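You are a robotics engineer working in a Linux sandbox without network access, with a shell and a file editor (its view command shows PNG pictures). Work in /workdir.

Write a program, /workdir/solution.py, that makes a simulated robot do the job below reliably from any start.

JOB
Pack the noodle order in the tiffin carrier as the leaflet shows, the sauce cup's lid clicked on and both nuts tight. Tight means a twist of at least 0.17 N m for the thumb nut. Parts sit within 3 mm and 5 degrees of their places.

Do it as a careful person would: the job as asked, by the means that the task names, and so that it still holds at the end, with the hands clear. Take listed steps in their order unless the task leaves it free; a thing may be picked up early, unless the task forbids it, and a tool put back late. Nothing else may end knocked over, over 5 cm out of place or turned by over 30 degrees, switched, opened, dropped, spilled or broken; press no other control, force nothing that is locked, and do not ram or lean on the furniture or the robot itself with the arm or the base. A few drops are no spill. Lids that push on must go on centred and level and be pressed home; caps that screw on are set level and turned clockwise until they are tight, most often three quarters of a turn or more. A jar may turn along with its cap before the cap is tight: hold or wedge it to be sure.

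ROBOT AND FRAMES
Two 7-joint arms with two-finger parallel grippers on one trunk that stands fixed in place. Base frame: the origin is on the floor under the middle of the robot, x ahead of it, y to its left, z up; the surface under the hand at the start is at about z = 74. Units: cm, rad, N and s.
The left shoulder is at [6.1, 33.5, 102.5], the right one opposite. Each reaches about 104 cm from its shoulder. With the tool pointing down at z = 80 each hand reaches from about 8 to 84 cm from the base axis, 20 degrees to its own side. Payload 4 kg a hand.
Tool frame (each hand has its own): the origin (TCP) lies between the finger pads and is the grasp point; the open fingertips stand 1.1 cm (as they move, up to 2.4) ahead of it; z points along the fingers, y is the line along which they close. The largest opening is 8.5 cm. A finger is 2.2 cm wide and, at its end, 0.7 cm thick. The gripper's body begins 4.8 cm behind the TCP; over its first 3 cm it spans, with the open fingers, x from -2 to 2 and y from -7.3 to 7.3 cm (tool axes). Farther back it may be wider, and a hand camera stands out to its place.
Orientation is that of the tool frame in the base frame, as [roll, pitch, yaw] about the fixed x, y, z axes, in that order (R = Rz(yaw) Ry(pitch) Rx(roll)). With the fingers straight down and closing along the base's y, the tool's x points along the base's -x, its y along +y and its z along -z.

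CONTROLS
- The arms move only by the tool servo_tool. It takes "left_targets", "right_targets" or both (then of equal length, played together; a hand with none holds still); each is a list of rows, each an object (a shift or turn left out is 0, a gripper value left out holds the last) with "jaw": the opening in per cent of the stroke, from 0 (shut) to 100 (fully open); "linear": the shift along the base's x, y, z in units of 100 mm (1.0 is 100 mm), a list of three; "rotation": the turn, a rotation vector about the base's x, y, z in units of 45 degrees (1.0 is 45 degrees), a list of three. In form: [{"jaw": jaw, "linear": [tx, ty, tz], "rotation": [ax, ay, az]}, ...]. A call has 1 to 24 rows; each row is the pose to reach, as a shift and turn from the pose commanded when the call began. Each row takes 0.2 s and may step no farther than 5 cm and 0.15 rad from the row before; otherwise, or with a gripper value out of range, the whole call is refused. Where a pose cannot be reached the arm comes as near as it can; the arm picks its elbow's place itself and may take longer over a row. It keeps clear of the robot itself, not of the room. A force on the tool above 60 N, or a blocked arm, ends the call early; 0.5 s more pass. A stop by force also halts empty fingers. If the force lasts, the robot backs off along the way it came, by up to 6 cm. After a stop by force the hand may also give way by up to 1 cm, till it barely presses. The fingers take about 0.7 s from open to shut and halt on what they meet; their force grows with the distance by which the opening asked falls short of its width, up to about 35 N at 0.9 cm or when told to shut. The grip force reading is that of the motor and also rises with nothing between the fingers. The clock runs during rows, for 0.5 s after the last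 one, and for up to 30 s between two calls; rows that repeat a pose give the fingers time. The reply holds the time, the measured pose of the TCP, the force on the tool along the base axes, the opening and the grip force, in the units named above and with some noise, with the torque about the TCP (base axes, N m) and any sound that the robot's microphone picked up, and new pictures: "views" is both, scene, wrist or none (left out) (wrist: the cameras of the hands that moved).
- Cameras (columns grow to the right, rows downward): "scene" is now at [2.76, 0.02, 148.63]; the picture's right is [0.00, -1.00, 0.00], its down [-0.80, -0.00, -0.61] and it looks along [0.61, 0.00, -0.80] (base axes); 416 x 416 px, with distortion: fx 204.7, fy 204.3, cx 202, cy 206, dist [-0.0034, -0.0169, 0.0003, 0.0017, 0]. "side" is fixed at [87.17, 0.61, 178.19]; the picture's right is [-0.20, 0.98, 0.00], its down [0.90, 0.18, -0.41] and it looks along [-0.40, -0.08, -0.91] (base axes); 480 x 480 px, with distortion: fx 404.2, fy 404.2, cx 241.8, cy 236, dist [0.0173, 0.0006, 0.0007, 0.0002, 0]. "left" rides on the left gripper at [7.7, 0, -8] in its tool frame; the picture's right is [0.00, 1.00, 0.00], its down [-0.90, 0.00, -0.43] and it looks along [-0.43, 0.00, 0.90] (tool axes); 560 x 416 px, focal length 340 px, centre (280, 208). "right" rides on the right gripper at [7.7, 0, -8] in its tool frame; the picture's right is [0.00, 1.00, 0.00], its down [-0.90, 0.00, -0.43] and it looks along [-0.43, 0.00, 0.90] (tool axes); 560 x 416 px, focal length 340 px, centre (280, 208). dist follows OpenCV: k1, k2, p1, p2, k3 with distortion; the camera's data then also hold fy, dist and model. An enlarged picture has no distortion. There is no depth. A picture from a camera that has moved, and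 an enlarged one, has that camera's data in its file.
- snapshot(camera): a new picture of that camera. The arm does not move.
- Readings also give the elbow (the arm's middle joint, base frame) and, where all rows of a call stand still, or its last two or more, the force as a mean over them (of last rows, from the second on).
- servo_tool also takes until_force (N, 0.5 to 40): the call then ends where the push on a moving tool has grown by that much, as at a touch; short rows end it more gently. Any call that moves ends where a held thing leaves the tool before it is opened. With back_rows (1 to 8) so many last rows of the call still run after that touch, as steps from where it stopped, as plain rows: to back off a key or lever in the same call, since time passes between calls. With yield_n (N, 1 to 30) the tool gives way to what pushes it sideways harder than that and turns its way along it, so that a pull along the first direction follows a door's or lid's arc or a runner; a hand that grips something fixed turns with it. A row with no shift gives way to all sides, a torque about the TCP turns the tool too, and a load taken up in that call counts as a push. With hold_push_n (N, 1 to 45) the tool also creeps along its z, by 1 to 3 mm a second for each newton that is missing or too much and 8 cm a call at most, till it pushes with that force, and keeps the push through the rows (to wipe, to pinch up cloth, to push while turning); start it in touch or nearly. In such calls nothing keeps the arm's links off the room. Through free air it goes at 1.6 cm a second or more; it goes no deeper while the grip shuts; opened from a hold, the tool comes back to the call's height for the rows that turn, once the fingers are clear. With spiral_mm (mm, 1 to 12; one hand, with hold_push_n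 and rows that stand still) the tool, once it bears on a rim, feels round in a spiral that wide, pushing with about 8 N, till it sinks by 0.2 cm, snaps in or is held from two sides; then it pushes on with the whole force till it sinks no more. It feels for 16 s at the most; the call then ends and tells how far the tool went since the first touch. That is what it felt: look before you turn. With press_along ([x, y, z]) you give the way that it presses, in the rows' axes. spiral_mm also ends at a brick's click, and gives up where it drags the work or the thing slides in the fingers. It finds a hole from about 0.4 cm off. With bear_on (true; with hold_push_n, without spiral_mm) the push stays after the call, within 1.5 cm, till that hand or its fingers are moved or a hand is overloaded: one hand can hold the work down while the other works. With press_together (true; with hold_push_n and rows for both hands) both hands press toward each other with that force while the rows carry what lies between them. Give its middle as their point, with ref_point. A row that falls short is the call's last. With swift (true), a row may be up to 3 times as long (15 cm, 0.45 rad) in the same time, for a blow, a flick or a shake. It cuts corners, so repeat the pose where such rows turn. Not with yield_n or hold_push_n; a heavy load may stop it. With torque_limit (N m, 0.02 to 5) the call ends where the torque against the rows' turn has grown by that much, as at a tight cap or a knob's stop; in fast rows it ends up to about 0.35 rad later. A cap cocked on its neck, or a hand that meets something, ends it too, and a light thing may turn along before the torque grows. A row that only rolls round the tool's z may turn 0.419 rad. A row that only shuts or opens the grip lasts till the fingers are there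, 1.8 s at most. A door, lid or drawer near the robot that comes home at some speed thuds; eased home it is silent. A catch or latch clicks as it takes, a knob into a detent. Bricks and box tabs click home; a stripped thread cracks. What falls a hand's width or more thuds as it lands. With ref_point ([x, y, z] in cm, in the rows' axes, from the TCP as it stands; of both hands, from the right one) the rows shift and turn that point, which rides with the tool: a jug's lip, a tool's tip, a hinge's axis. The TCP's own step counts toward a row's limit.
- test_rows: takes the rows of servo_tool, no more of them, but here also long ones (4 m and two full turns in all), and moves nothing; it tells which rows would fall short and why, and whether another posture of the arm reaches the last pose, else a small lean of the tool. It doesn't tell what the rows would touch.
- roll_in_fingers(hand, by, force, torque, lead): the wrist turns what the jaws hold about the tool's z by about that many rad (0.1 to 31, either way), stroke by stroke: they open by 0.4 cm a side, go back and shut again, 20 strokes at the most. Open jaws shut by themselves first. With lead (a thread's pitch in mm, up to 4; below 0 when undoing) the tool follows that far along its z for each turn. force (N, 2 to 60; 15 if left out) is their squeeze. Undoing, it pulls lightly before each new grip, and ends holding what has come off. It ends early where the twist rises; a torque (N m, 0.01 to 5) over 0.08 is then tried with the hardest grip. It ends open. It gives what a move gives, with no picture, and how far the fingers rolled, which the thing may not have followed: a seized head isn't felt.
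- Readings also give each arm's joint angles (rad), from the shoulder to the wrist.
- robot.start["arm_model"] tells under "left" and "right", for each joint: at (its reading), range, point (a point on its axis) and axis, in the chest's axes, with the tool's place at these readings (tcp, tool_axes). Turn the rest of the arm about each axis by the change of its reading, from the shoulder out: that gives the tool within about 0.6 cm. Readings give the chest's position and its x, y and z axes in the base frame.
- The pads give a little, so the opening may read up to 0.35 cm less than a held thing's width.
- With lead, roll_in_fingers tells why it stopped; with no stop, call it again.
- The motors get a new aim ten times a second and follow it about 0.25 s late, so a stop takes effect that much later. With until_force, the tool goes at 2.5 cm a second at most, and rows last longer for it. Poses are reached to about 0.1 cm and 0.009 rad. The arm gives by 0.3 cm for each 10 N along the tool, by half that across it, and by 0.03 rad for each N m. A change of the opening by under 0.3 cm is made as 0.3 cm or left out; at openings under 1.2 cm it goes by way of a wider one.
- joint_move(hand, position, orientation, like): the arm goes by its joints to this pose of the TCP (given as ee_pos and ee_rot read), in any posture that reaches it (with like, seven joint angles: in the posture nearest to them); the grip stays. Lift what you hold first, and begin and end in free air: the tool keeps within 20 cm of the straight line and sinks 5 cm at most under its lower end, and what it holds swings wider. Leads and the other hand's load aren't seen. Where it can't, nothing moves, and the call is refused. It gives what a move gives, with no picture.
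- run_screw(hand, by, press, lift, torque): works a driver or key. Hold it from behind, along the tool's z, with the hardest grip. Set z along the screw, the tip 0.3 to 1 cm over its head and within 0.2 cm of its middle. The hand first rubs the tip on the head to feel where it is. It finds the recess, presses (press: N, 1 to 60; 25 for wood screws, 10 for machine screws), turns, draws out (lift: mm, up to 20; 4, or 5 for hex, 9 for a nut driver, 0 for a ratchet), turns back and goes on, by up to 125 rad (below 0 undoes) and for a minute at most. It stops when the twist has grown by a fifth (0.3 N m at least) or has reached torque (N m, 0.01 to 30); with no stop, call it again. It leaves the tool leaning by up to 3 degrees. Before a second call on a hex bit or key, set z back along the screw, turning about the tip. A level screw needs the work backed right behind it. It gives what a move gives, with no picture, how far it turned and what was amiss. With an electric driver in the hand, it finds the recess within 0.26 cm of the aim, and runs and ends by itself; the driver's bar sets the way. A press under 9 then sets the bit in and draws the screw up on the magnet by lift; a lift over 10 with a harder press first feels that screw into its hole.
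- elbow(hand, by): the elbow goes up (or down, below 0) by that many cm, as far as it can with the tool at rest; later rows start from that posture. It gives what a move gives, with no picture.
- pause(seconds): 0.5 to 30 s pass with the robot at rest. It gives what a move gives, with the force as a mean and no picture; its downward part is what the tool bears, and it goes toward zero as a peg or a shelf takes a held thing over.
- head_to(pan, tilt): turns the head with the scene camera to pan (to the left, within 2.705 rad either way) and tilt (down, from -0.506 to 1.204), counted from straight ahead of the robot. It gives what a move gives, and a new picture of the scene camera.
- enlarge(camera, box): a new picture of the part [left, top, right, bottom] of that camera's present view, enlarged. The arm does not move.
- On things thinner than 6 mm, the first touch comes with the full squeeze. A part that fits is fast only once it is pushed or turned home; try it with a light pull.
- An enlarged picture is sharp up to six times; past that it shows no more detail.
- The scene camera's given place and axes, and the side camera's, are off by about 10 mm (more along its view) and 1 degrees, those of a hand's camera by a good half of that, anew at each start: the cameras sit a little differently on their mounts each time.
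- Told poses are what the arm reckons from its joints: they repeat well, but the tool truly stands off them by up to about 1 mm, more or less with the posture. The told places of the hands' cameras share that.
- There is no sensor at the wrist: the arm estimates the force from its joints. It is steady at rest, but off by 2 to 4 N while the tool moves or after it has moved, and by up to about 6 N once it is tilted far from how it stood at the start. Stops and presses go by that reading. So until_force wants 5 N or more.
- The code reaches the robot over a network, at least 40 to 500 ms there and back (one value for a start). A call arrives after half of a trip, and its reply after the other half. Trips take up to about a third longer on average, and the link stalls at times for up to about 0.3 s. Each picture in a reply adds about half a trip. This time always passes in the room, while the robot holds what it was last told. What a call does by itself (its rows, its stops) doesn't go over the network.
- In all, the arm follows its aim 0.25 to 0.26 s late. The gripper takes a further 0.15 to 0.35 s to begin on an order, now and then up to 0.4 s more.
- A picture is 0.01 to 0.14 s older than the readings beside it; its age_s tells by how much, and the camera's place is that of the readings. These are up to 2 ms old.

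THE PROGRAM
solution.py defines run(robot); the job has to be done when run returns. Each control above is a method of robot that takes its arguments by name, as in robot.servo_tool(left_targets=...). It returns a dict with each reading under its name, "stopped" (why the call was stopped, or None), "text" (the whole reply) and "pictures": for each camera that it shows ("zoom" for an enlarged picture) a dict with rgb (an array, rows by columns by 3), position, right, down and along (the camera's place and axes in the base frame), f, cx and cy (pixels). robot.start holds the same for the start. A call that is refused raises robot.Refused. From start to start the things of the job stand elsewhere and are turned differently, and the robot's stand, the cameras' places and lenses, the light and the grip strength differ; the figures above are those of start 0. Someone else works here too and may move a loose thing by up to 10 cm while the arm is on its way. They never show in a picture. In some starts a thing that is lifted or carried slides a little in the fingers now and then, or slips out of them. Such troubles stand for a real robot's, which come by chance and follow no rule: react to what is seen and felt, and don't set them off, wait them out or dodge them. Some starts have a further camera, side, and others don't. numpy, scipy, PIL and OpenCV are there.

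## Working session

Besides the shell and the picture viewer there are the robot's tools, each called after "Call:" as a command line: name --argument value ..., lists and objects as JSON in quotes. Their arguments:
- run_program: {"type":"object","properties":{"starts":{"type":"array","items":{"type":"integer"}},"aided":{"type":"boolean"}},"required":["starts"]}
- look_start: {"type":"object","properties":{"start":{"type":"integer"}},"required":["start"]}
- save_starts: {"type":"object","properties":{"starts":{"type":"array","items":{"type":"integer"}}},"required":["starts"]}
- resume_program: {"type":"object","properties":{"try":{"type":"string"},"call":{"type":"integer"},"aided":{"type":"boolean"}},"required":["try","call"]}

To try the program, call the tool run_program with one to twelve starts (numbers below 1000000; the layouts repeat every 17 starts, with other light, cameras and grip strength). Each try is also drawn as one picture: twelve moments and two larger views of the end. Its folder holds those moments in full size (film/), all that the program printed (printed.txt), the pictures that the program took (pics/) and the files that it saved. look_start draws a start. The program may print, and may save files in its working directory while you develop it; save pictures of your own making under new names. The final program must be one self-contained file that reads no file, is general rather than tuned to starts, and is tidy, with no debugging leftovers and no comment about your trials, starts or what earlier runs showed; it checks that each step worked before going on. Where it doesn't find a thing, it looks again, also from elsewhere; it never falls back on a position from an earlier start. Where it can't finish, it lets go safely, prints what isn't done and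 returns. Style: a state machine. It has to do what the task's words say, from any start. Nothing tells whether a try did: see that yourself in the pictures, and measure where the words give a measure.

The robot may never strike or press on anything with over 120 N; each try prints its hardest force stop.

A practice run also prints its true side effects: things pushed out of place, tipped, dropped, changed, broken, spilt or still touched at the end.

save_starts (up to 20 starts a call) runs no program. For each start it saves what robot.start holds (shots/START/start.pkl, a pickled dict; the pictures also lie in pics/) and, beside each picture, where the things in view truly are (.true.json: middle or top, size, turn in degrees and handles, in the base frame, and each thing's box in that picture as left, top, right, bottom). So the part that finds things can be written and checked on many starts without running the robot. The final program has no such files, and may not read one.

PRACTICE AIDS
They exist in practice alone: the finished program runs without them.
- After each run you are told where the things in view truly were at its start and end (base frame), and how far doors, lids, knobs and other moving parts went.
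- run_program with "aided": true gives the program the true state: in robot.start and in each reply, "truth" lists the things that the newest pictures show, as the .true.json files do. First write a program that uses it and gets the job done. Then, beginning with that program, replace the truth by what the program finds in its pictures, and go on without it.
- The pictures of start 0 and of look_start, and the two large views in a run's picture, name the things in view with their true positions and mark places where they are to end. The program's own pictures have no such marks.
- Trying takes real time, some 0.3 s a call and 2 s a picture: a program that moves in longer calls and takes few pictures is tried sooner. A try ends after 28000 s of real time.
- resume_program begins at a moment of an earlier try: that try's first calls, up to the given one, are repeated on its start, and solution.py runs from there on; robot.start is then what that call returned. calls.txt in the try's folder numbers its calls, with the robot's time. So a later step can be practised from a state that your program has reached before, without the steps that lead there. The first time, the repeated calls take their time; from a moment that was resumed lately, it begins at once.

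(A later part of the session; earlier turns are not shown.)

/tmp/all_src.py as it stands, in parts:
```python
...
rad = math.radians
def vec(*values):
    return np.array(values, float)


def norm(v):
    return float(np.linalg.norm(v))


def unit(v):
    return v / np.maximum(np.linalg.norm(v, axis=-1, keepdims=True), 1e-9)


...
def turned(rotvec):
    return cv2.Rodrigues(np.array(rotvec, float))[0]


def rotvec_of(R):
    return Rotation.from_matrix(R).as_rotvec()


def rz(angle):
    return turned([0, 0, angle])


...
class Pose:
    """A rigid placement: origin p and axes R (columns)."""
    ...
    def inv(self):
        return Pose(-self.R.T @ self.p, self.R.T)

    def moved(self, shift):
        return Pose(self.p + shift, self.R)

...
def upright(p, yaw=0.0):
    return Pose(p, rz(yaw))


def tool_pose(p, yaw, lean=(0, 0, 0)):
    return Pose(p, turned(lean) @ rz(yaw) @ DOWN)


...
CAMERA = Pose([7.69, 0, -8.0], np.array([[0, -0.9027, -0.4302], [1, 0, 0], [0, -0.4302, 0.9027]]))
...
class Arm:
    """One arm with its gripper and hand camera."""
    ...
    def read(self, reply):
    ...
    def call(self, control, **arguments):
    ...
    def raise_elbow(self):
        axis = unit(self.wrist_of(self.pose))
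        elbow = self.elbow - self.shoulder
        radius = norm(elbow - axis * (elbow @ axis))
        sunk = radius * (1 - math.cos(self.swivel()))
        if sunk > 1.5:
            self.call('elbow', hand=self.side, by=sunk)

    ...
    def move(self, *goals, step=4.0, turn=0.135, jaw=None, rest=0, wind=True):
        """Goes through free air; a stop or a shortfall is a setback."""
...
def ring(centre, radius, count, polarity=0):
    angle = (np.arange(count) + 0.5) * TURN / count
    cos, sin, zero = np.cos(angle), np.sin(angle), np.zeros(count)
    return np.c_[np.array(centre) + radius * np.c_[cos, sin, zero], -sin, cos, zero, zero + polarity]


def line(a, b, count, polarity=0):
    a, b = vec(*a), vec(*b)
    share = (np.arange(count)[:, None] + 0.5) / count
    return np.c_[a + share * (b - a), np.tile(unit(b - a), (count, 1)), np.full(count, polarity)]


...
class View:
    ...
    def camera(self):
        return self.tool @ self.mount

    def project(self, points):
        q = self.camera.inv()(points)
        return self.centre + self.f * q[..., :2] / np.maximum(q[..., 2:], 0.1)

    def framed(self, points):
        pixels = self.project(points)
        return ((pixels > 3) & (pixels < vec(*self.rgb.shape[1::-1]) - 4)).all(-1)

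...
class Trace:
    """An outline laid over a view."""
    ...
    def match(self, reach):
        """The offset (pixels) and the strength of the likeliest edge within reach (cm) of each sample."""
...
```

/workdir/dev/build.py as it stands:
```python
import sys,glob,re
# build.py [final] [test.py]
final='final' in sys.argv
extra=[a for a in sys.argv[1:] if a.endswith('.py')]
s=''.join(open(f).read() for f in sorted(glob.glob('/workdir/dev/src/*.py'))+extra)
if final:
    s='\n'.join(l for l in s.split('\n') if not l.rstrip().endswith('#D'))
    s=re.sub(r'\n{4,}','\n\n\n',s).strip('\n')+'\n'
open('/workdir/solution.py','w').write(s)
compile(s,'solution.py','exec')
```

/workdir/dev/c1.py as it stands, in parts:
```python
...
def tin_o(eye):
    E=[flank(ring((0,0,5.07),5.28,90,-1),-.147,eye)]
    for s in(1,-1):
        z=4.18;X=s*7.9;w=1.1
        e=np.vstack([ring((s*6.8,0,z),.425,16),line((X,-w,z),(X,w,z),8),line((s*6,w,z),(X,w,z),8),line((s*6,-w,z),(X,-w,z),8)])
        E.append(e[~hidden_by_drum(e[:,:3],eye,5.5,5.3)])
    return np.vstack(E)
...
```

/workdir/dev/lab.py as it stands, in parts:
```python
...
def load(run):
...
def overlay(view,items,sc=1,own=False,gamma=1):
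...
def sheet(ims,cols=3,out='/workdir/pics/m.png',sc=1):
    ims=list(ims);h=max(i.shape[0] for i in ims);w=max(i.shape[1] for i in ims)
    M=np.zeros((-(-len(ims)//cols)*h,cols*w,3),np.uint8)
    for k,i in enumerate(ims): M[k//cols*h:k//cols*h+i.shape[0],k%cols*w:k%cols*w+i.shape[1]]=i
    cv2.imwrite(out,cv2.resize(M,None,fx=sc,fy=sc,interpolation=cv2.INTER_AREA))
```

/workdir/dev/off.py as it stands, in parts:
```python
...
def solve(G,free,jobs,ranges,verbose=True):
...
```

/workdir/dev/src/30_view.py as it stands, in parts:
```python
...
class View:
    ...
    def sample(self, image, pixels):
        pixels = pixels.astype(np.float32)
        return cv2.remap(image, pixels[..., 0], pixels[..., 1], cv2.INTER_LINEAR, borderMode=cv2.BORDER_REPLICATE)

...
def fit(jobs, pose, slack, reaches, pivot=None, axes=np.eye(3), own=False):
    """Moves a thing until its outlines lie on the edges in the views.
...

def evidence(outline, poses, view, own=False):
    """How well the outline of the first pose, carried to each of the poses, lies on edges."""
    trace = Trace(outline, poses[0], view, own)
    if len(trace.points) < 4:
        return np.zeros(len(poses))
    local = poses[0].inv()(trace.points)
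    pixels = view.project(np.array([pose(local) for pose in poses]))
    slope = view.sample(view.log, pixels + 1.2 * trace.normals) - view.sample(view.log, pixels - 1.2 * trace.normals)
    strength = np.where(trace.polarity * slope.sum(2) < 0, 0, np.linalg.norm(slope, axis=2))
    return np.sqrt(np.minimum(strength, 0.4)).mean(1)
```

View /workdir/pics/m.png

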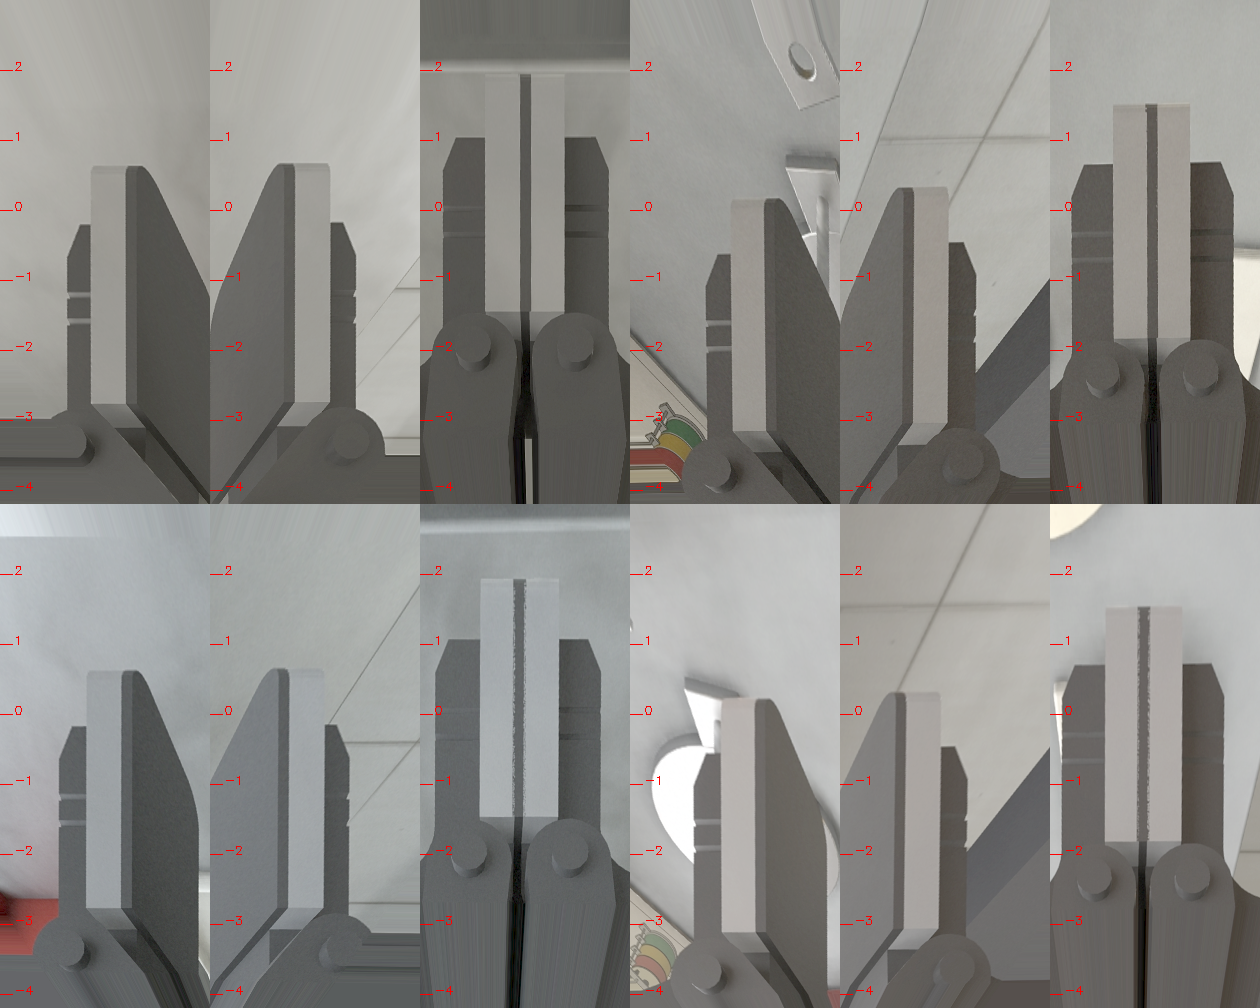

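```bash
cd /workdir/dev && cat > c3.py <<'EOF'
from lab import *
from c1 import tin_o,lid_o
from scipy.optimize import least_squares
import json
M=pickle.load(open('mounts.pkl','rb'))
G=dict(h0=4.39,h1=0.075,w=.495,top0=-2.65,top1=-1.32,pl=2.5,face=.35,rub=3.4,lidz=.45,lidr=5.43,rimz=5.07)
def fingers(G,k):
    h=G['h%d'%k];top=G['top%d'%k];E=[];ids=[]
    for s in(1,-1):
        for i,e in enumerate([line((1.1,s*h,top+.1),(1.1,s*h,top+3.1),30,-s),line((1.1,s*(h+G['w']),top+.2),(1.1,s*(h+G['w']),top+2.3),20,s),
           line((1.1,s*(h+.08),top),(1.1,s*(h+.42),top),8,s),line((1.1,s*(h+.55),top+G['pl']),(1.1,s*(h+.85),top+G['pl']),8,s) if k else line((1.1,s*(h-.25),top-G['face']),(1.1,s*(h+.05),top-G['face']),8,s)]):
            E.append(e);ids+=[i+(s<0)*4]*len(e)
    return np.vstack(E),np.array(ids)
H=[]
for run in ('010_start1','010_start10'):
    V=load('/workdir/runs/%s/views.pkl'%run)
    T={t['name']:t for t in json.load(open('/workdir/shots/%s/pics/000_scene.true.json'%run.split('start')[1]))['things']}
    for k,name in((0,'green tin'),(10,'tiffin lid')):
        m=Pose(*M[run,V[k].side]).moved([0,0,.13 if k==0 else .5]);t=T[name]
        H.append(dict(obj=V[k:k+6],fing=V[k+7:k+10],m=m,o=upright([*t['centre'][:2],74],rad(t['yaw'])),tin=k==0))
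keys=['h0','h1','w','top1','pl','face','lidz','lidr','rimz']
def outl(h,G): return (lambda eye: tin_o(eye)+np.r_[0,0,G['rimz']-5.07,0,0,0,0]) if h['tin'] else (lambda eye: ring((0,0,G['lidz']),G['lidr'],90,-1))
def un(x):
    g=dict(G);g.update(zip(keys,x[36:]));o=[]
    for i,h in enumerate(H):
        y=x[9*i:9*i+9];o.append((Pose(h['m'].p+y[:3],turned(y[3:6])@h['m'].R),Pose(h['o'].p+[y[6],y[7],0],rz(y[8])@h['o'].R)))
    return g,o
x=np.r_[np.zeros(36),[G[k] for k in keys]];x0=x.copy()
def pts(g,h,m,o):
    out=[]
    for v in h['obj']:
        v.mount=m;out.append((v,outl(h,g),o))
    for v,k in zip(h['fing'],(0,0,1)):
        v.mount=m;out.append((v,(lambda eye,k=k:fingers(g,k)[0]),v.tool))
    return out
for reach in(.2,.15,.1,.05,.03):
    g,O=un(x);Q=[]
    for h,(m,o) in zip(H,O):
        for v,f,p in pts(g,h,m,o):
            eye=p.inv()(v.camera.p);seen=v.framed(p(f(eye)[:,:3]));t=Trace(f,p,v,True);off,st,span=t.match(reach)
            Q.append((eye,seen,t.pixels+off[:,None]*t.normals,t.normals,np.clip(st/.08,0,1),off,st))
    def res(x):
        g,O=un(x);r=[];q=iter(Q)
        for h,(m,o) in zip(H,O):
            for v,f,p in pts(g,h,m,o):
                eye,seen,uv,n,w,_,_=next(q);r.append(((v.project(p(f(eye)[seen,:3]))-uv)*n).sum(1)*w*(1 if p is v.tool else .3))
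        return np.concatenate(r+[(x-x0)*.01])
    r=least_squares(res,x,loss='cauchy',f_scale=.6,max_nfev=5);x=r.x
g,O=un(x);print({k:round(float(g[k]),3) for k in keys})
q=iter(Q);ims=[]
for h,(m,o) in zip(H,O):
    print(m.p-CAMERA.p,rotvec_of(m.R@CAMERA.R.T)*1000,'vs multi',m.p-h['m'].p,rotvec_of(m.R@h['m'].R.T)*1000)
    for j,(v,f,p) in enumerate(pts(g,h,m,o)):
        _,seen,_,_,_,off,st=next(q)
        if j>=6:
            ids=fingers(g,int(j==8))[1][seen];print('   ',[('%.2f/%.2f'%(np.median(off[ids==i]),np.median(st[ids==i]))) for i in np.unique(ids)]);ims.append(overlay(v,[(f,p)],own=True,gamma=.6))
sheet(ims[:6]);pickle.dump([(m.p,m.R) for m,o in O],open('mounts2.pkl','wb'))
EOF
python3 c3.py
```

```text
{'h0': 4.388, 'h1': 0.037, 'w': 0.565, 'top1': -1.363, 'pl': 2.44, 'face': 0.394, 'lidz': 0.71, 'lidr': 5.379, 'rimz': 5.067}
[-0.412  0.239 -0.333] [-7.166 -4.68   0.451] vs multi [ 0.026  0.034 -0.07 ] [ 0.068 -1.658  3.264]
    ['-0.39/0.02', '-0.11/0.03', '1.54/0.02', '0.60/0.01']
    ['0.05/0.02', '-0.36/0.03', '-1.58/0.01', '-0.88/0.02']
    ['2.61/0.02', '-1.37/0.03', '-2.12/0.01', '0.53/0.02', '-0.93/0.02', '1.07/0.02', '1.61/0.02', '-0.13/0.03']
[ 0.217  0.108 -0.382] [  9.498  10.602 -12.165] vs multi [0.058 0.046 0.008] [ 1.669 -6.512 -0.529]
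    ['-0.29/0.01', '-0.32/0.02', '0.44/0.01', '-0.10/0.03']
    ['-0.44/0.01', '-0.68/0.04', '-1.40/0.01', '0.35/0.02']
    ['0.42/0.03', '-0.25/0.03', '-2.95/0.01', '-0.93/0.04', '-1.87/0.03', '0.61/0.03', '-2.60/0.01', '-0.19/0.03']
[ 0.064 -0.569 -0.167] [-16.954  -4.347 -24.129] vs multi [ 0.001 -0.085 -0.076] [  3.692  -0.592 -15.749]
    ['-0.16/0.02', '-2.13/0.02', '-0.20/0.01', '0.31/0.02']
    ['2.15/0.02', '-0.84/0.03', '1.18/0.01', '-1.09/0.02']
    ['0.14/0.01', '0.62/0.04', '0.38/0.01', '-0.98/0.03', '0.11/0.47', '-2.21/0.01', '-1.09/0.01', '-0.10/0.02']
[ 0.564 -0.418 -0.401] [  7.149   6.142 -26.151] vs multi [0.01  0.054 0.004] [ 3.917 -5.793 -5.321]
    ['1.34/0.01', '0.32/0.01', '-0.39/0.00', '1.29/0.01']
    ['0.53/0.00', '-0.75/0.01', '-2.23/0.06', '0.28/0.01']
    ['-1.29/0.01', '1.06/0.02', '-1.39/0.00', '0.46/0.01', '-1.32/0.33', '-1.94/0.01', '0.78/0.01', '-1.65/0.01']
```

View /workdir/pics/m.png

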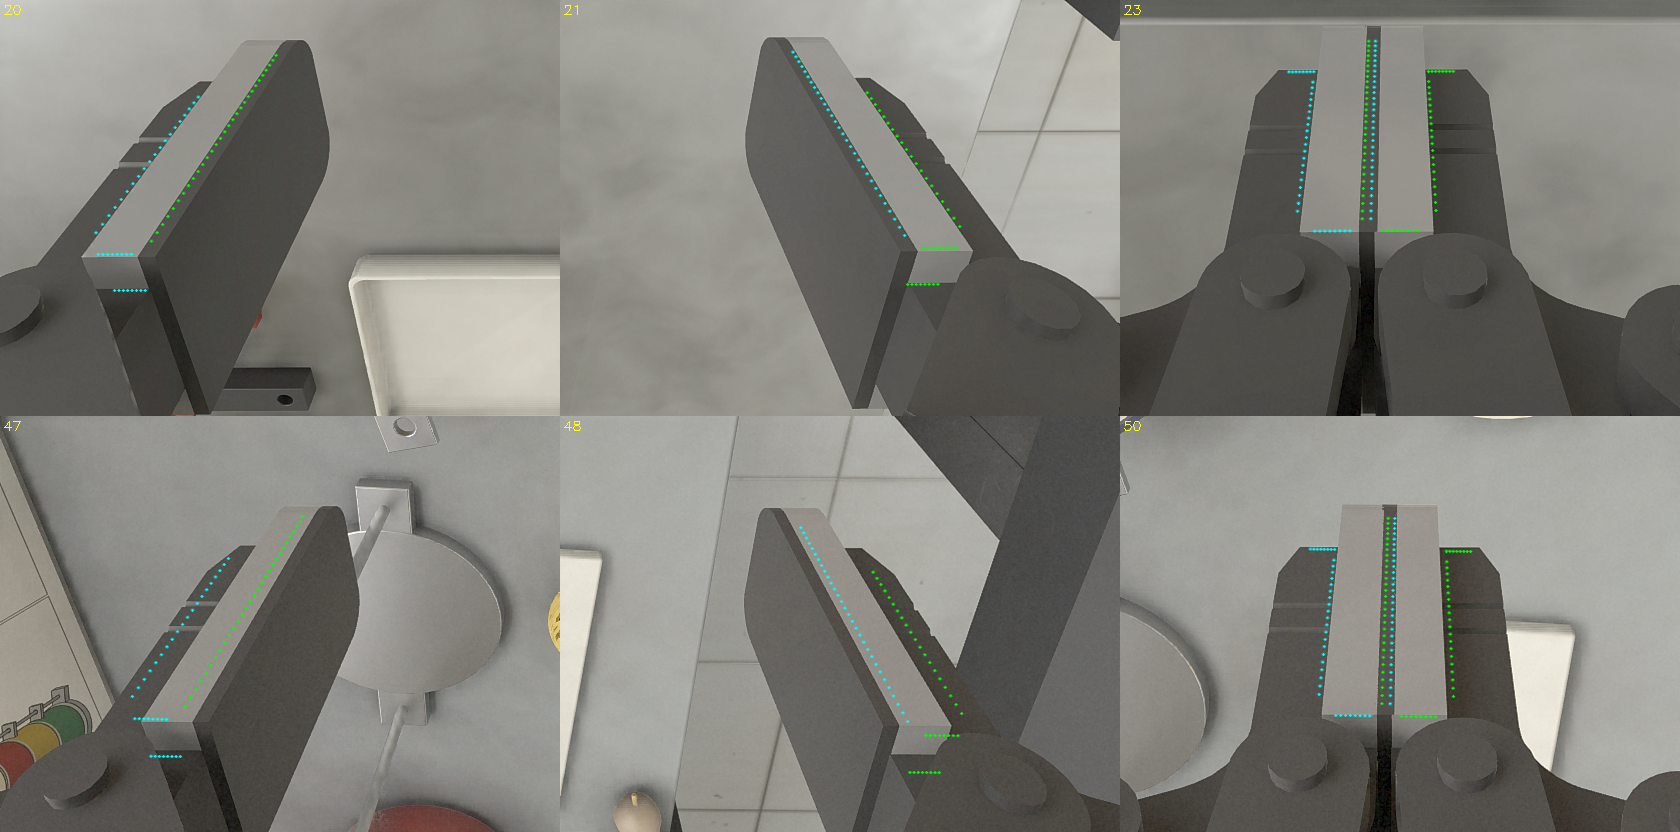

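```bash
cd /workdir/dev && sed -i 's/E.append(e);ids/E.append(e*[1,1,1,1,1,1,-1]);ids/; s/for reach in(.2,.15,.1,.05,.03)/for reach in(.3,.3,.2,.15,.1,.05,.03)/' c3.py && python3 c3.py
```

```text
{'h0': 4.39, 'h1': 0.075, 'w': 0.495, 'top1': -1.32, 'pl': 2.5, 'face': 0.35, 'lidz': 0.45, 'lidr': 5.43, 'rimz': 5.07}
[-0.437  0.205 -0.262] [-7.241 -3.01  -2.807] vs multi [0. 0. 0.] [-0. -0.  0.]
    ['-1.64/0.61', '-2.06/0.62', '1.89/0.41', '2.55/0.37']
    ['1.37/0.63', '2.15/0.72', '-3.98/0.21', '-4.51/0.56']
    ['0.55/0.63', '-1.21/0.88', '-0.48/0.24', '0.39/0.66', '-0.14/0.64', '-0.75/0.65', '0.54/0.42', '-0.41/0.65']
[ 0.159  0.062 -0.389] [  7.787  17.107 -11.676] vs multi [0. 0. 0.] [-0. -0. -0.]
    ['-0.18/0.01', '-0.24/0.02', '-0.19/0.35', '2.34/0.11']
    ['0.25/0.01', '-0.61/0.02', '-0.30/0.02', '0.24/0.02']
    ['-4.12/0.64', '-0.49/0.02', '-0.17/0.13', '-0.52/0.85', '-4.37/0.67', '-3.37/0.65', '-0.83/0.37', '-1.03/0.90']
[ 0.063 -0.484 -0.091] [-20.619  -3.932  -8.367] vs multi [0. 0. 0.] [-0.  0.  0.]
    ['-0.84/0.01', '-0.54/0.01', '1.17/0.32', '0.12/0.02']
    ['-0.58/0.01', '-3.89/0.69', '-1.87/0.17', '-0.64/0.01']
    ['-0.50/0.01', '-1.22/0.02', '0.86/0.30', '-1.44/0.75', '1.65/0.02', '-0.52/0.01', '-1.07/0.46', '1.33/0.45']
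[ 0.554 -0.472 -0.406] [  3.14   11.902 -20.863] vs multi [0. 0. 0.] [ 0. -0.  0.]
    ['-2.39/0.53', '-1.53/0.53', '3.44/0.34', '-0.12/0.02']
    ['-0.55/0.00', '0.16/0.01', '0.34/0.01', '0.56/0.01']
    ['-0.41/0.00', '-4.50/0.00', '-0.75/0.19', '-2.24/0.52', '2.63/0.01', '0.26/0.00', '0.33/0.31', '1.51/0.45']
```

```bash
cd /workdir/dev && python3 - <<'EOF'
p='src/30_view.py'
s=open(p).read()
s=s[:s.index('def evidence')]+'''def evidence(outline, pose, view, shifts, blur, own=False):
    """How well the outline lies on edges, give or take blur (cm), for each shift of the thing."""
    trace = Trace(outline, pose, view, own)
    if len(trace.points) < 4:
        return np.zeros(len(shifts))
    width = max(1.0, blur * float(np.median(trace.scale)))
    image = cv2.GaussianBlur(view.log, (0, 0), 0.6 * width)
    pixels = view.project(trace.points + shifts[:, None])
    slope = view.sample(image, pixels + width * trace.normals) - view.sample(image, pixels - width * trace.normals)
    strength = np.where(trace.polarity * slope.sum(2) < 0, 0, np.linalg.norm(slope, axis=2))
    return np.sqrt(np.minimum(strength, 0.5)).mean(1)


def lattice(extent, step, *directions):
    """Shifts along the directions, up to the extent either way."""
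    ticks = np.arange(-extent, extent + step / 2, step)
    return np.array(list(itertools.product(ticks, repeat=len(directions)))) @ np.array(directions)


# ---------------------------------------------------------------- the cameras' mounts

def pad_outline(shut):
    """The edges of the light strips on the finger pads, in tool axes."""
    half, top = (0.075, -1.32) if shut else (4.39, -2.65)
    edges = []
    for s in (1, -1):
        inner, outer = s * half, s * (half + 0.495)
        edges += [line((1.1, inner, top + 0.1), (1.1, inner, top + 3.1), 24, s),
                  line((1.1, outer, top + 0.2), (1.1, outer, top + 2.3), 18, -s),
                  line((1.1, inner + s * 0.08, top), (1.1, outer - s * 0.08, top), 10, -s)]
        if shut:
            edges.append(line((1.1, outer + s * 0.05, top + 2.5), (1.1, outer + s * 0.35, top + 2.5), 10, -s))
        else:
            edges.append(line((1.1, inner - s * 0.25, top - 0.35), (1.1, inner + s * 0.05, top - 0.35), 6, -s))
    edges = np.vstack(edges)
    return lambda eye: edges


def mount_from_pads(shut_view, open_views):
    """How the camera sits on the hand, from where it sees the finger pads."""
    tool = shut_view.tool
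    for view in open_views:
        view.tool = tool
    across, along = tool.R[:, 1], tool.R @ unit(vec(1.1, 0, 0) - CAMERA.p)
    shifts = lattice(1.6, 0.04, across, np.cross(across, along))
    pads = tool.moved(shifts[evidence(pad_outline(True), tool, shut_view, shifts, 0.05, True).argmax()])
    shifts = lattice(1.6, 0.04, unit(pads(vec(1.1, 0, 0)) - shut_view.camera.p))
    score = sum(evidence(pad_outline(False), pads, view, shifts, 0.08, True) for view in open_views)
    jobs = [(pad_outline(True), shut_view)] + [(pad_outline(False), view) for view in open_views]
    pads, support = fit(jobs, pads.moved(shifts[score.argmax()]), [1, 1, 1, 0.03, 0.03, 0.03],
                        [0.25, 0.2, 0.15, 0.1, 0.05, 0.03, 0.02], own=True)
    return pads.inv() @ shut_view.camera, support
'''
open(p,'w').write(s)
EOF
cat > c4.py <<'EOF'
from lab import *
import time
M=pickle.load(open('mounts.pkl','rb'));out=[]
for run in ('010_start1','010_start10'):
    V=load('/workdir/runs/%s/views.pkl'%run)
    for k in (7,17):
        t=time.time();m,s=mount_from_pads(V[k+2],V[k:k+2]);h=Pose(*M[run,V[k].side])
        print(m.p-CAMERA.p,rotvec_of(m.R@CAMERA.R.T)*1000,'vs multi',m.p-h.p,rotvec_of(m.R@h.R.T)*1000,s,round(time.time()-t,2));out.append((m.p,m.R))
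pickle.dump(out,open('mounts3.pkl','wb'))
EOF
python3 c4.py
python3 - <<'EOF'
s=open('c3.py').read()
s=s.replace("m=Pose(*M[run,V[k].side]).moved([0,0,.13 if k==0 else .5])","m=Pose(*pickle.load(open('mounts3.pkl','rb'))[len(H)])")
s=s.replace("r=least_squares(res,x,loss='cauchy',f_scale=.6,max_nfev=5);x=r.x","""r0=res(x);J=np.array([(res(x+1e-4*e)-r0)/1e-4 for e in np.eye(len(x))]).T;d=x*0
    for sf in (4,2,1,.6,.6):
        w=1/(1+((r0+J@d)/sf)**2);d=-np.linalg.solve(J.T@(J*w[:,None]),J.T@(w*r0))
    x=x+d""").replace("(.3,.3,.2,.15,.1,.05,.03)","(.3,.15,.1,.05,.03)").replace('vs multi','vs pads')
open('c3.py','w').write(s)
EOF
python3 c3.py
```

```text
[-0.545  0.188 -0.324] [-9.592  8.234 -2.672] vs multi [-0.108 -0.017  0.069] [-2.336 11.248  0.091] 1.0 0.19
[ 0.434  0.151 -0.558] [ 3.92   6.773 -1.479] vs multi [0.274 0.089 0.331] [ -3.84  -10.351  10.19 ] 0.95 0.14
[ 0.056 -0.271 -0.097] [-14.076  -4.263   0.662] vs multi [-0.008  0.213  0.124] [ 6.524 -0.265  9.044] 0.9541666666666667 0.14
[ 0.88  -0.158 -0.529] [ 8.188 -4.803 -7.159] vs multi [0.325 0.314 0.377] [  4.955 -16.779  13.648] 0.8666666666666667 0.12
{'h0': 4.419, 'h1': 0.066, 'w': 0.504, 'top1': -1.345, 'pl': 2.547, 'face': 0.311, 'lidz': 0.715, 'lidr': 5.438, 'rimz': 5.026}
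[-0.414  0.229 -0.298] [-7.172 -4.359 -0.578] vs pads [0.131 0.04  0.026] [  2.412 -12.585   2.144]
    ['0.00/0.62', '-0.02/0.61', '0.07/0.41', '-3.29/0.35']
    ['-0.04/0.64', '0.09/0.73', '-0.62/0.19', '2.79/0.49']
    ['2.32/0.63', '-0.15/0.88', '-0.17/0.23', '2.99/0.64', '-0.09/0.62', '0.00/0.63', '0.48/0.44', '-2.79/0.61']
[ 0.492  0.195 -0.591] [6.163 5.577 1.197] vs pads [ 0.059  0.045 -0.033] [ 2.252 -1.203  2.665]
    ['-0.02/0.63', '-0.06/0.63', '0.01/0.36', '-0.22/0.30']
    ['-0.12/0.64', '0.01/0.78', '-0.25/0.09', '0.11/0.56']
    ['2.13/0.65', '0.09/0.93', '-0.05/0.13', '-0.06/0.88', '-0.14/0.65', '-0.02/0.63', '-0.05/0.38', '0.14/0.83']
[ 0.116 -0.329 -0.126] [-17.007  -6.239  -2.949] vs pads [ 0.061 -0.058 -0.029] [-2.923 -2.003 -3.603]
    ['0.08/0.57', '-0.10/0.55', '-0.03/0.34', '0.23/0.22']
    ['-0.03/0.60', '0.25/0.72', '0.11/0.16', '-0.01/0.48']
    ['-0.28/0.48', '-0.26/0.83', '-0.18/0.29', '0.44/0.76', '0.20/0.36', '0.78/0.58', '0.03/0.46', '-0.16/0.46']
[ 0.894 -0.193 -0.606] [ 6.854  0.205 -9.512] vs pads [ 0.014 -0.035 -0.077] [-1.311  5.022 -2.336]
    ['0.14/0.53', '-0.30/0.52', '-0.73/0.34', '0.42/0.29']
    ['-0.27/0.55', '0.34/0.68', '0.18/0.08', '-0.44/0.43']
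    ['-0.09/0.33', '0.01/0.76', '0.32/0.21', '-1.22/0.62', '-0.06/0.32', '0.32/0.52', '-0.68/0.33', '1.14/0.48']
```

```bash
cd /workdir && cat > dev/t_q.py <<'EOF'


def run(robot):
    A=Arm(robot,'right')
    A.move(tool_pose([52,-25,98],rad(270)),rest=1);A.raise_elbow()
    f=open('q.txt','w')
    state={'cmd':A.pose,'o':A.pose}
    def go(tag,lin,rot,n=1,rest=1):
        rows=[{'linear':list(vec(*lin)/10*min(1,(k+1)/n)),'rotation':list(vec(*rot)/(math.pi/4)*min(1,(k+1)/n))} for k in range(n+rest)]
        A.call('servo_tool',right_targets=rows)
        c=state['cmd'];c=state['cmd']=Pose(c.p+vec(*lin),turned(rot)@c.R);o=state['o']
        print(tag,'cmd',((c.p-o.p)*10).round(2),(rotvec_of(c.R@o.R.T)*1000).round(1),'err',((A.pose.p-c.p)*10).round(2),(rotvec_of(A.pose.R@c.R.T)*1000).round(1),file=f);f.flush()
    for k in range(10): go('yaw',(0,0,0),(0,0,.002))
    for k in range(8): go('x',(.02,0,0),(0,0,0))
    for k in range(5): go('z',(0,0,-1),(0,0,0),2)
    for k in range(2): go('zz',(0,0,-6+12*k),(0,0,0),6)
    rng=np.random.default_rng(0)
    for k in range(6):
        l=rng.uniform(-1,1,3);r=rng.uniform(-.06,.06,3)
        go('out',l,r);go('back',-l,-r)
    for k in range(4): go('still',(0,0,0),(0,0,0))
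EOF
python3 dev/build.py dev/t_q.py
```

```text
(no output)
```

Call:
run_program --starts '[0]'

```text
start 0: the program ran to its end; ended at 66 s after 43 calls; force stops 0; side effects: none; picture: runs/011_start0/film.png
truly, at the start (base frame, cm): tiffin frame middle [63.9, -1.0, 83.6], turned -5.0 degrees; green tin middle [43.7, 23.7, 76.6], turned 50.0 degrees; yellow tin middle [64.1, -21.3, 76.6], turned -123.0 degrees; red tin middle [64.7, 21.4, 76.6], turned -98.0 degrees; meatball skewer middle [48.7, -4.6, 76.0], turned -5.0 degrees; noodle nest middle [41.9, -14.6, 75.9], turned 68.0 degrees; chilli sauce cup middle [48.4, -38.0, 75.4], turned -62.0 degrees; tiffin lid middle [46.7, -26.6, 75.2], turned 168.0 degrees; carrying handle middle [56.7, 38.2, 77.5], turned -167.0 degrees; cup lid middle [68.6, -40.5, 74.5], turned -67.0 degrees; thumb nut middle [40.1, -41.5, 74.7], turned 150.0 degrees; thumb nut middle [50.9, -45.3, 74.7], turned -58.0 degrees; serving board middle [44.0, -3.0, 74.4], turned -90.0 degrees; handle board middle [28.7, -69.3, 81.3], turned -90.0 degrees
truly, at the end (base frame, cm): tiffin frame middle [63.9, -1.0, 83.6], turned -5.0 degrees; green tin middle [43.7, 23.7, 76.6], turned 50.0 degrees; yellow tin middle [64.1, -21.3, 76.6], turned -123.0 degrees; red tin middle [64.7, 21.4, 76.6], turned -98.0 degrees; meatball skewer middle [48.7, -4.6, 76.0], turned -5.0 degrees; noodle nest middle [41.9, -14.6, 75.9], turned 68.0 degrees; chilli sauce cup middle [48.4, -38.0, 75.4], turned -62.0 degrees; tiffin lid middle [46.7, -26.6, 75.2], turned 168.0 degrees; carrying handle middle [56.7, 38.2, 77.5], turned -167.0 degrees; cup lid middle [68.6, -40.5, 74.5], turned -67.0 degrees; thumb nut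 middle [40.1, -41.5, 74.7], turned 150.0 degrees; thumb nut middle [50.9, -45.3, 74.7], turned -58.0 degrees; serving board middle [44.0, -3.0, 74.4], turned -90.0 degrees; leaflet middle [86.2, -12.7, 87.3], turned -87.0 degrees
```

```bash
cd /workdir && cat runs/011_start0/q.txt
```

```text
yaw cmd [0. 0. 0.] [-0. -0.  2.] err [0.  0.  0.2] [-0. -0. -4.]
yaw cmd [0. 0. 0.] [-0. -0.  4.] err [ 0.  -0.1  0.1] [ 0.  1. -4.]
yaw cmd [0. 0. 0.] [-0. -0.  6.] err [0.  0.  0.1] [-0.  0. -8.]
yaw cmd [0. 0. 0.] [-0. -0.  8.] err [ 0.  -0.1  0.1] [-0.  0. -2.]
yaw cmd [0. 0. 0.] [-0. -0. 10.] err [ 0.  -0.1  0.1] [-0.  0. -4.]
yaw cmd [0. 0. 0.] [ 0. -0. 12.] err [0.  0.  0.1] [-0.  0. -6.]
yaw cmd [0. 0. 0.] [-0. -0. 14.] err [ 0.  -0.1  0.1] [-0.  0. -8.]
yaw cmd [0. 0. 0.] [-0. -0. 16.] err [ 0.  -0.1  0.1] [-0.  0.  1.]
yaw cmd [0. 0. 0.] [ 0. -0. 18.] err [0.  0.  0.1] [-0. -0. -3.]
yaw cmd [0. 0. 0.] [ 0. -0. 20.] err [0.  0.  0.1] [ 0. -0. -5.]
x cmd [0.2 0.  0. ] [ 0. -0. 20.] err [-0.2  0.   0.1] [ 0. -0. -5.]
x cmd [0.4 0.  0. ] [ 0. -0. 20.] err [-0.4  0.   0.1] [ 0. -0. -5.]
x cmd [0.6 0.  0. ] [ 0. -0. 20.] err [-0.6  0.   0.1] [ 0. -0. -5.]
x cmd [0.8 0.  0. ] [ 0. -0. 20.] err [0.3 0.  0.1] [ 0. -0. -5.]
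x cmd [1. 0. 0.] [ 0. -0. 20.] err [0.1 0.1 0.2] [ 0. -0. -5.]
x cmd [1.2 0.  0. ] [ 0. -0. 20.] err [-0.1  0.1  0.1] [ 0. -0. -5.]
x cmd [1.4 0.  0. ] [ 0. -0. 20.] err [-0.3  0.1  0.1] [ 0. -0. -5.]
x cmd [1.6 0.  0. ] [ 0. -0. 20.] err [-0.5  0.   0.2] [ 0. -0. -5.]
z cmd [  1.6   0.  -10. ] [ 0. -0. 20.] err [-0.  -0.2 -0.2] [ 1.  2. -3.]
z cmd [  1.6   0.  -20. ] [ 0. -0. 20.] err [-0.2  0.2  0.3] [-0.  2. -5.]
z cmd [  1.6   0.  -30. ] [ 0. -0. 20.] err [-0.   0.1 -0.1] [-0.  2. -5.]
z cmd [  1.6   0.  -40. ] [ 0. -0. 20.] err [-0.2 -0.1  0.2] [-0.  2. -5.]
z cmd [  1.6   0.  -50. ] [ 0. -0. 20.] err [ 0.1  0.1 -0.3] [-0.  2. -5.]
zz cmd [   1.6    0.  -110. ] [ 0. -0. 20.] err [-0.1  0.1  0.2] [-0.  2. -5.]
zz cmd [  1.6   0.  -50. ] [ 0. -0. 20.] err [0.2 0.1 0.4] [ 2. -3. -3.]
out cmd [  4.34  -4.6  -59.18] [-57.6  38.2  69.5] err [ 0.16  0.4  -0.12] [ 4.6 -2.6 -4.6]
back cmd [  1.6   0.  -50. ] [ 0.  0. 20.] err [-0.2  0.2  0.5] [ 0. -3.  0.]
out cmd [  3.73   4.59 -49.13] [ 52.6  37.4 -39.7] err [0.07 0.01 0.63] [ 2.2 -3.8 -1.6]
back cmd [  1.6   0.  -50. ] [ 0.  0. 20.] err [-0.1 -0.1  0.7] [ 6.  -1.9 -3. ]
out cmd [  8.75  -9.33 -45.41] [-38.5  44.   25. ] err [0.15 0.53 0.41] [-1.8 -5.3 -3.7]
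back cmd [  1.6   0.  -50. ] [ 0.  0. 20.] err [-0.   0.3  0.2] [-2. -3. -6.]
out cmd [ -2.41  -1.55 -59.43] [-44.9  20.9  37.7] err [0.61 0.05 0.53] [ 3.6 -1.4 -0.1]
back cmd [  1.6   0.  -50. ] [ 0.  0. 20.] err [-0.   0.1  0.8] [ 4.1 -4.9  1. ]
out cmd [  3.91  -2.33 -40.06] [57.9 21.7 38. ] err [ 0.29 -0.07 -0.24] [-0.1 -3.9  0.3]
back cmd [  1.6   0.  -50. ] [ 0.  0. 20.] err [0.2 0.4 0.3] [ 4.  -0.9 -3. ]
out cmd [  5.37  -2.22 -57.3 ] [26.6  2.8 -2.8] err [0.23 0.42 0.2 ] [ 1.4 -6.  -3.3]
back cmd [  1.6   0.  -50. ] [ 0.  0. 20.] err [-0.1  0.2  0.6] [ 4.  -2.9 -3. ]
still cmd [  1.6   0.  -50. ] [ 0.  0. 20.] err [-0.1  0.1  0.3] [ 4.  -2.9 -3. ]
still cmd [  1.6   0.  -50. ] [ 0.  0. 20.] err [-0.   0.1  0.4] [ 4.  -2.9 -3. ]
still cmd [  1.6   0.  -50. ] [ 0.  0. 20.] err [-0.   0.1  0.4] [ 4.  -2.9 -3. ]
still cmd [  1.6   0.  -50. ] [ 0.  0. 20.] err [-0.1  0.1  0.4] [ 4.  -2.9 -3. ]
```

```bash
cd /workdir
python3 - <<'EOF'
import json
short={'tiffin frame':'F','green tin':'G','yellow tin':'Y','red tin':'R','meatball skewer':'sk','noodle nest':'ne','chilli sauce cup':'cup','tiffin lid':'lid','carrying handle':'H','cup lid':'cl','thumb nut':'n','serving board':'B','leaflet':'L'}
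import glob
for s in range(17):
    seen={}
    for f in glob.glob(f'shots/{s}/pics/*.true.json'):
        for t in json.load(open(f))['things']:
            if t['name'] in short: seen[(short[t['name']],tuple(t['centre']))]=t
    o=sorted(seen.items(),key=lambda kv:list(short.values()).index(kv[0][0]))
    print(s,' '.join('%s(%.0f,%.0f%s)'%(k[0],k[1][0],k[1][1],',%d'%(t['yaw']%180) if k[0] in('F','G','Y','R','H','sk','L','B') else '')+('t%d'%t['tilt'] if t['tilt']>2 and k[0]!='L' else '') for k,t in o))
EOF
```

```text
0 F(64,-1,175) G(44,24,50) Y(64,-21,57) R(65,21,82) sk(49,-5,175)t14 ne(42,-15)t14 cup(48,-38) lid(47,-27) H(57,38,13) cl(69,-40) n(40,-42) n(51,-45) B(44,-3,90)
1 F(62,-5,87) G(44,29,67) Y(60,-26,102) R(62,15,116) sk(37,12,101) ne(51,-6)t15 cup(52,-41) lid(44,-25) H(65,34,31) cl(75,-34) n(76,-42) n(68,-38) B(46,0,86)
2 F(74,-11,161) G(55,17,7) Y(74,-29,89) R(72,8,99) sk(48,-23,89) ne(55,-13) cup(60,-49) lid(58,-28) H(65,36,45) cl(72,-42) n(83,-50) n(57,-38) B(55,-3,74)
3 F(63,-4,62) G(45,26,5) Y(67,-25,84) R(65,17,74) sk(47,9,13) ne(38,-3)t14 cup(46,-37) lid(52,-22) H(59,36,77) cl(54,-41) n(40,-36) n(64,-42) B(44,0,89)
4 F(63,-0,91) G(47,26,108) Y(63,-21,87) R(65,19,82) sk(47,7,28)t9 ne(46,-8) cup(43,-37) lid(45,-25) H(67,36,176) cl(73,-42) n(58,-37) n(69,-35) B(42,-2,94) L(83,-6,91)
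5 F(66,-4,13) G(53,22,91) Y(70,-26,100) R(70,19,114) sk(46,3,9) ne(50,-11) cup(49,-38) lid(54,-25) H(57,40,135) cl(90,-32) n(56,-41) n(68,-38) B(50,-1,83)
6 F(59,-3,61) G(46,26,84) Y(63,-24,90) R(62,17,92) sk(38,3,125)t9 ne(44,-11) cup(47,-40) lid(47,-23) H(66,31,159) cl(56,-37) n(79,-38) n(65,-38) B(44,-3,92)
7 F(61,-3,5) G(44,24,66) Y(63,-24,59) R(63,16,109) sk(40,-0,24) ne(42,-10) cup(49,-35) lid(46,-22) H(68,33,147) cl(60,-41) n(70,-40) n(79,-41) B(43,-4,81) L(85,-9,92)
8 F(63,4,177) G(46,17,89) Y(65,-24,94) R(68,27,125) sk(37,-5,79)t78 ne(56,-9) cup(40,-42) lid(44,-22) H(49,35,100) cl(64,-40) n(55,-19) n(50,-34) B(44,-3,90) L(87,-8,83)
9 F(60,2,108) G(47,21,23) Y(65,-26,101) R(66,26,77) sk(41,3,156)t15 ne(41,-32) cup(52,-35) lid(45,-19) H(50,38,136) cl(81,-30) n(75,-40) n(58,-14) B(45,-1,85)
10 F(68,-4,74) G(50,19,91) Y(67,-24,93) R(69,17,77) sk(44,4,41) ne(48,-10) cup(45,-43) lid(52,-22) H(54,33,18) cl(64,-42) n(83,-39) n(57,-32) B(48,-2,90)
11 F(60,-2,25) G(49,21,149) Y(60,-24,78) R(74,28,17) sk(45,-10,97) ne(37,-12)t17 cup(43,-41) lid(44,-26) H(54,42,141) cl(57,-39) n(50,-40) n(77,-28) B(42,-3,90) L(86,-4,93)
12 F(65,-11,20) G(51,12,31) Y(67,-29,87) R(69,12,84) sk(48,-11,173) ne(58,-42) cup(69,-45) lid(50,-31) H(83,26,7) cl(48,-45) n(83,-48) n(86,-39) B(49,-8,86)
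13 F(58,-6,87) G(44,22,100) Y(77,-36,44) R(61,17,7) sk(43,-4,136) ne(41,-13)t18 cup(71,-16) lid(46,-31) H(62,34,94) cl(61,-21) n(48,-42) n(72,-3) B(42,-2,84)
14 F(61,-8,80) G(48,19,82) Y(62,-28,167) R(68,30,179) sk(47,-1,171) ne(65,8) cup(41,-41) lid(44,-26) H(36,-1,90) cl(50,-40) n(65,-38) n(78,-42) B(44,-3,90) L(84,0,86)
15 F(62,-7,11) G(47,18,156) Y(62,-24,95) R(66,11,93) sk(41,2,159) ne(42,-11) cup(61,-40) lid(47,-24) H(52,33,15) cl(73,-40) n(73,-22) n(79,-27) B(45,-4,97) L(88,-2,90)
16 F(68,-1,103) G(49,20,79) Y(69,-19,13) R(66,21,110) sk(44,-2,100)t140 ne(54,-5) cup(48,-41) lid(52,-22) H(58,35,16) cl(60,-35) n(62,-43) n(70,-35) B(52,-4,89) L(93,-1,102)
```

```bash
cd /workdir/dev && cat > c5.py <<'EOF'
import off,cv2,numpy as np
V=off.load('../runs/008_start0/log.pkl')
print([(i,round(v.f)) for i,v in enumerate(V) if i>=30])
ims=[V[i].rgb[...,::-1] for i in (31,33,37,39,41,43,55,63,71) if i<len(V)]
while len(ims)%3: ims.append(ims[0]*0)
cv2.imwrite('../pics/m.png',np.vstack([np.hstack(ims[i:i+3]) for i in range(0,len(ims),3)]))
EOF
python3 c5.py; ls ../runs/007_start0/pics ../runs/006_start0/pics | tr '\n' ' ' | sed 's/[0-9]*_[a-z]*.json//g'
```

```text
[(30, 340), (31, 722), (32, 340), (33, 664), (34, 340), (35, 722), (36, 340), (37, 1013), (38, 340), (39, 1082), (40, 340), (41, 882), (42, 340), (43, 1004), (44, 340), (45, 340), (46, 1360), (47, 1360), (48, 340), (49, 1360), (50, 1360), (51, 340), (52, 1360), (53, 1360), (54, 340), (55, 733), (56, 340), (57, 624), (58, 340), (59, 733), (60, 340), (61, 735), (62, 340), (63, 680), (64, 340), (65, 680), (66, 340), (67, 790), (68, 340), (69, 623)]
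../runs/006_start0/pics:  000_left.png  000_right.png  000_scene.png  000_side.png  001_left.png  002_zoom.png  003_left.png  005_zoom.png  007_left.png  009_zoom.png  011_left.png  013_zoom.png  015_left.png  017_zoom.png  018_left.png  019_zoom.png  022_right.png  023_zoom.png  024_right.png  026_zoom.png  027_right.png  029_zoom.png  030_right.png  031_zoom.png  034_right.png  035_zoom.png  036_right.png  038_zoom.png  040_right.png  042_zoom.png  043_right.png  044_zoom.png  ../runs/007_start0/pics:  000_left.png  000_right.png  000_scene.png  000_side.png  002_left.png  003_left.png  005_zoom.png 
```

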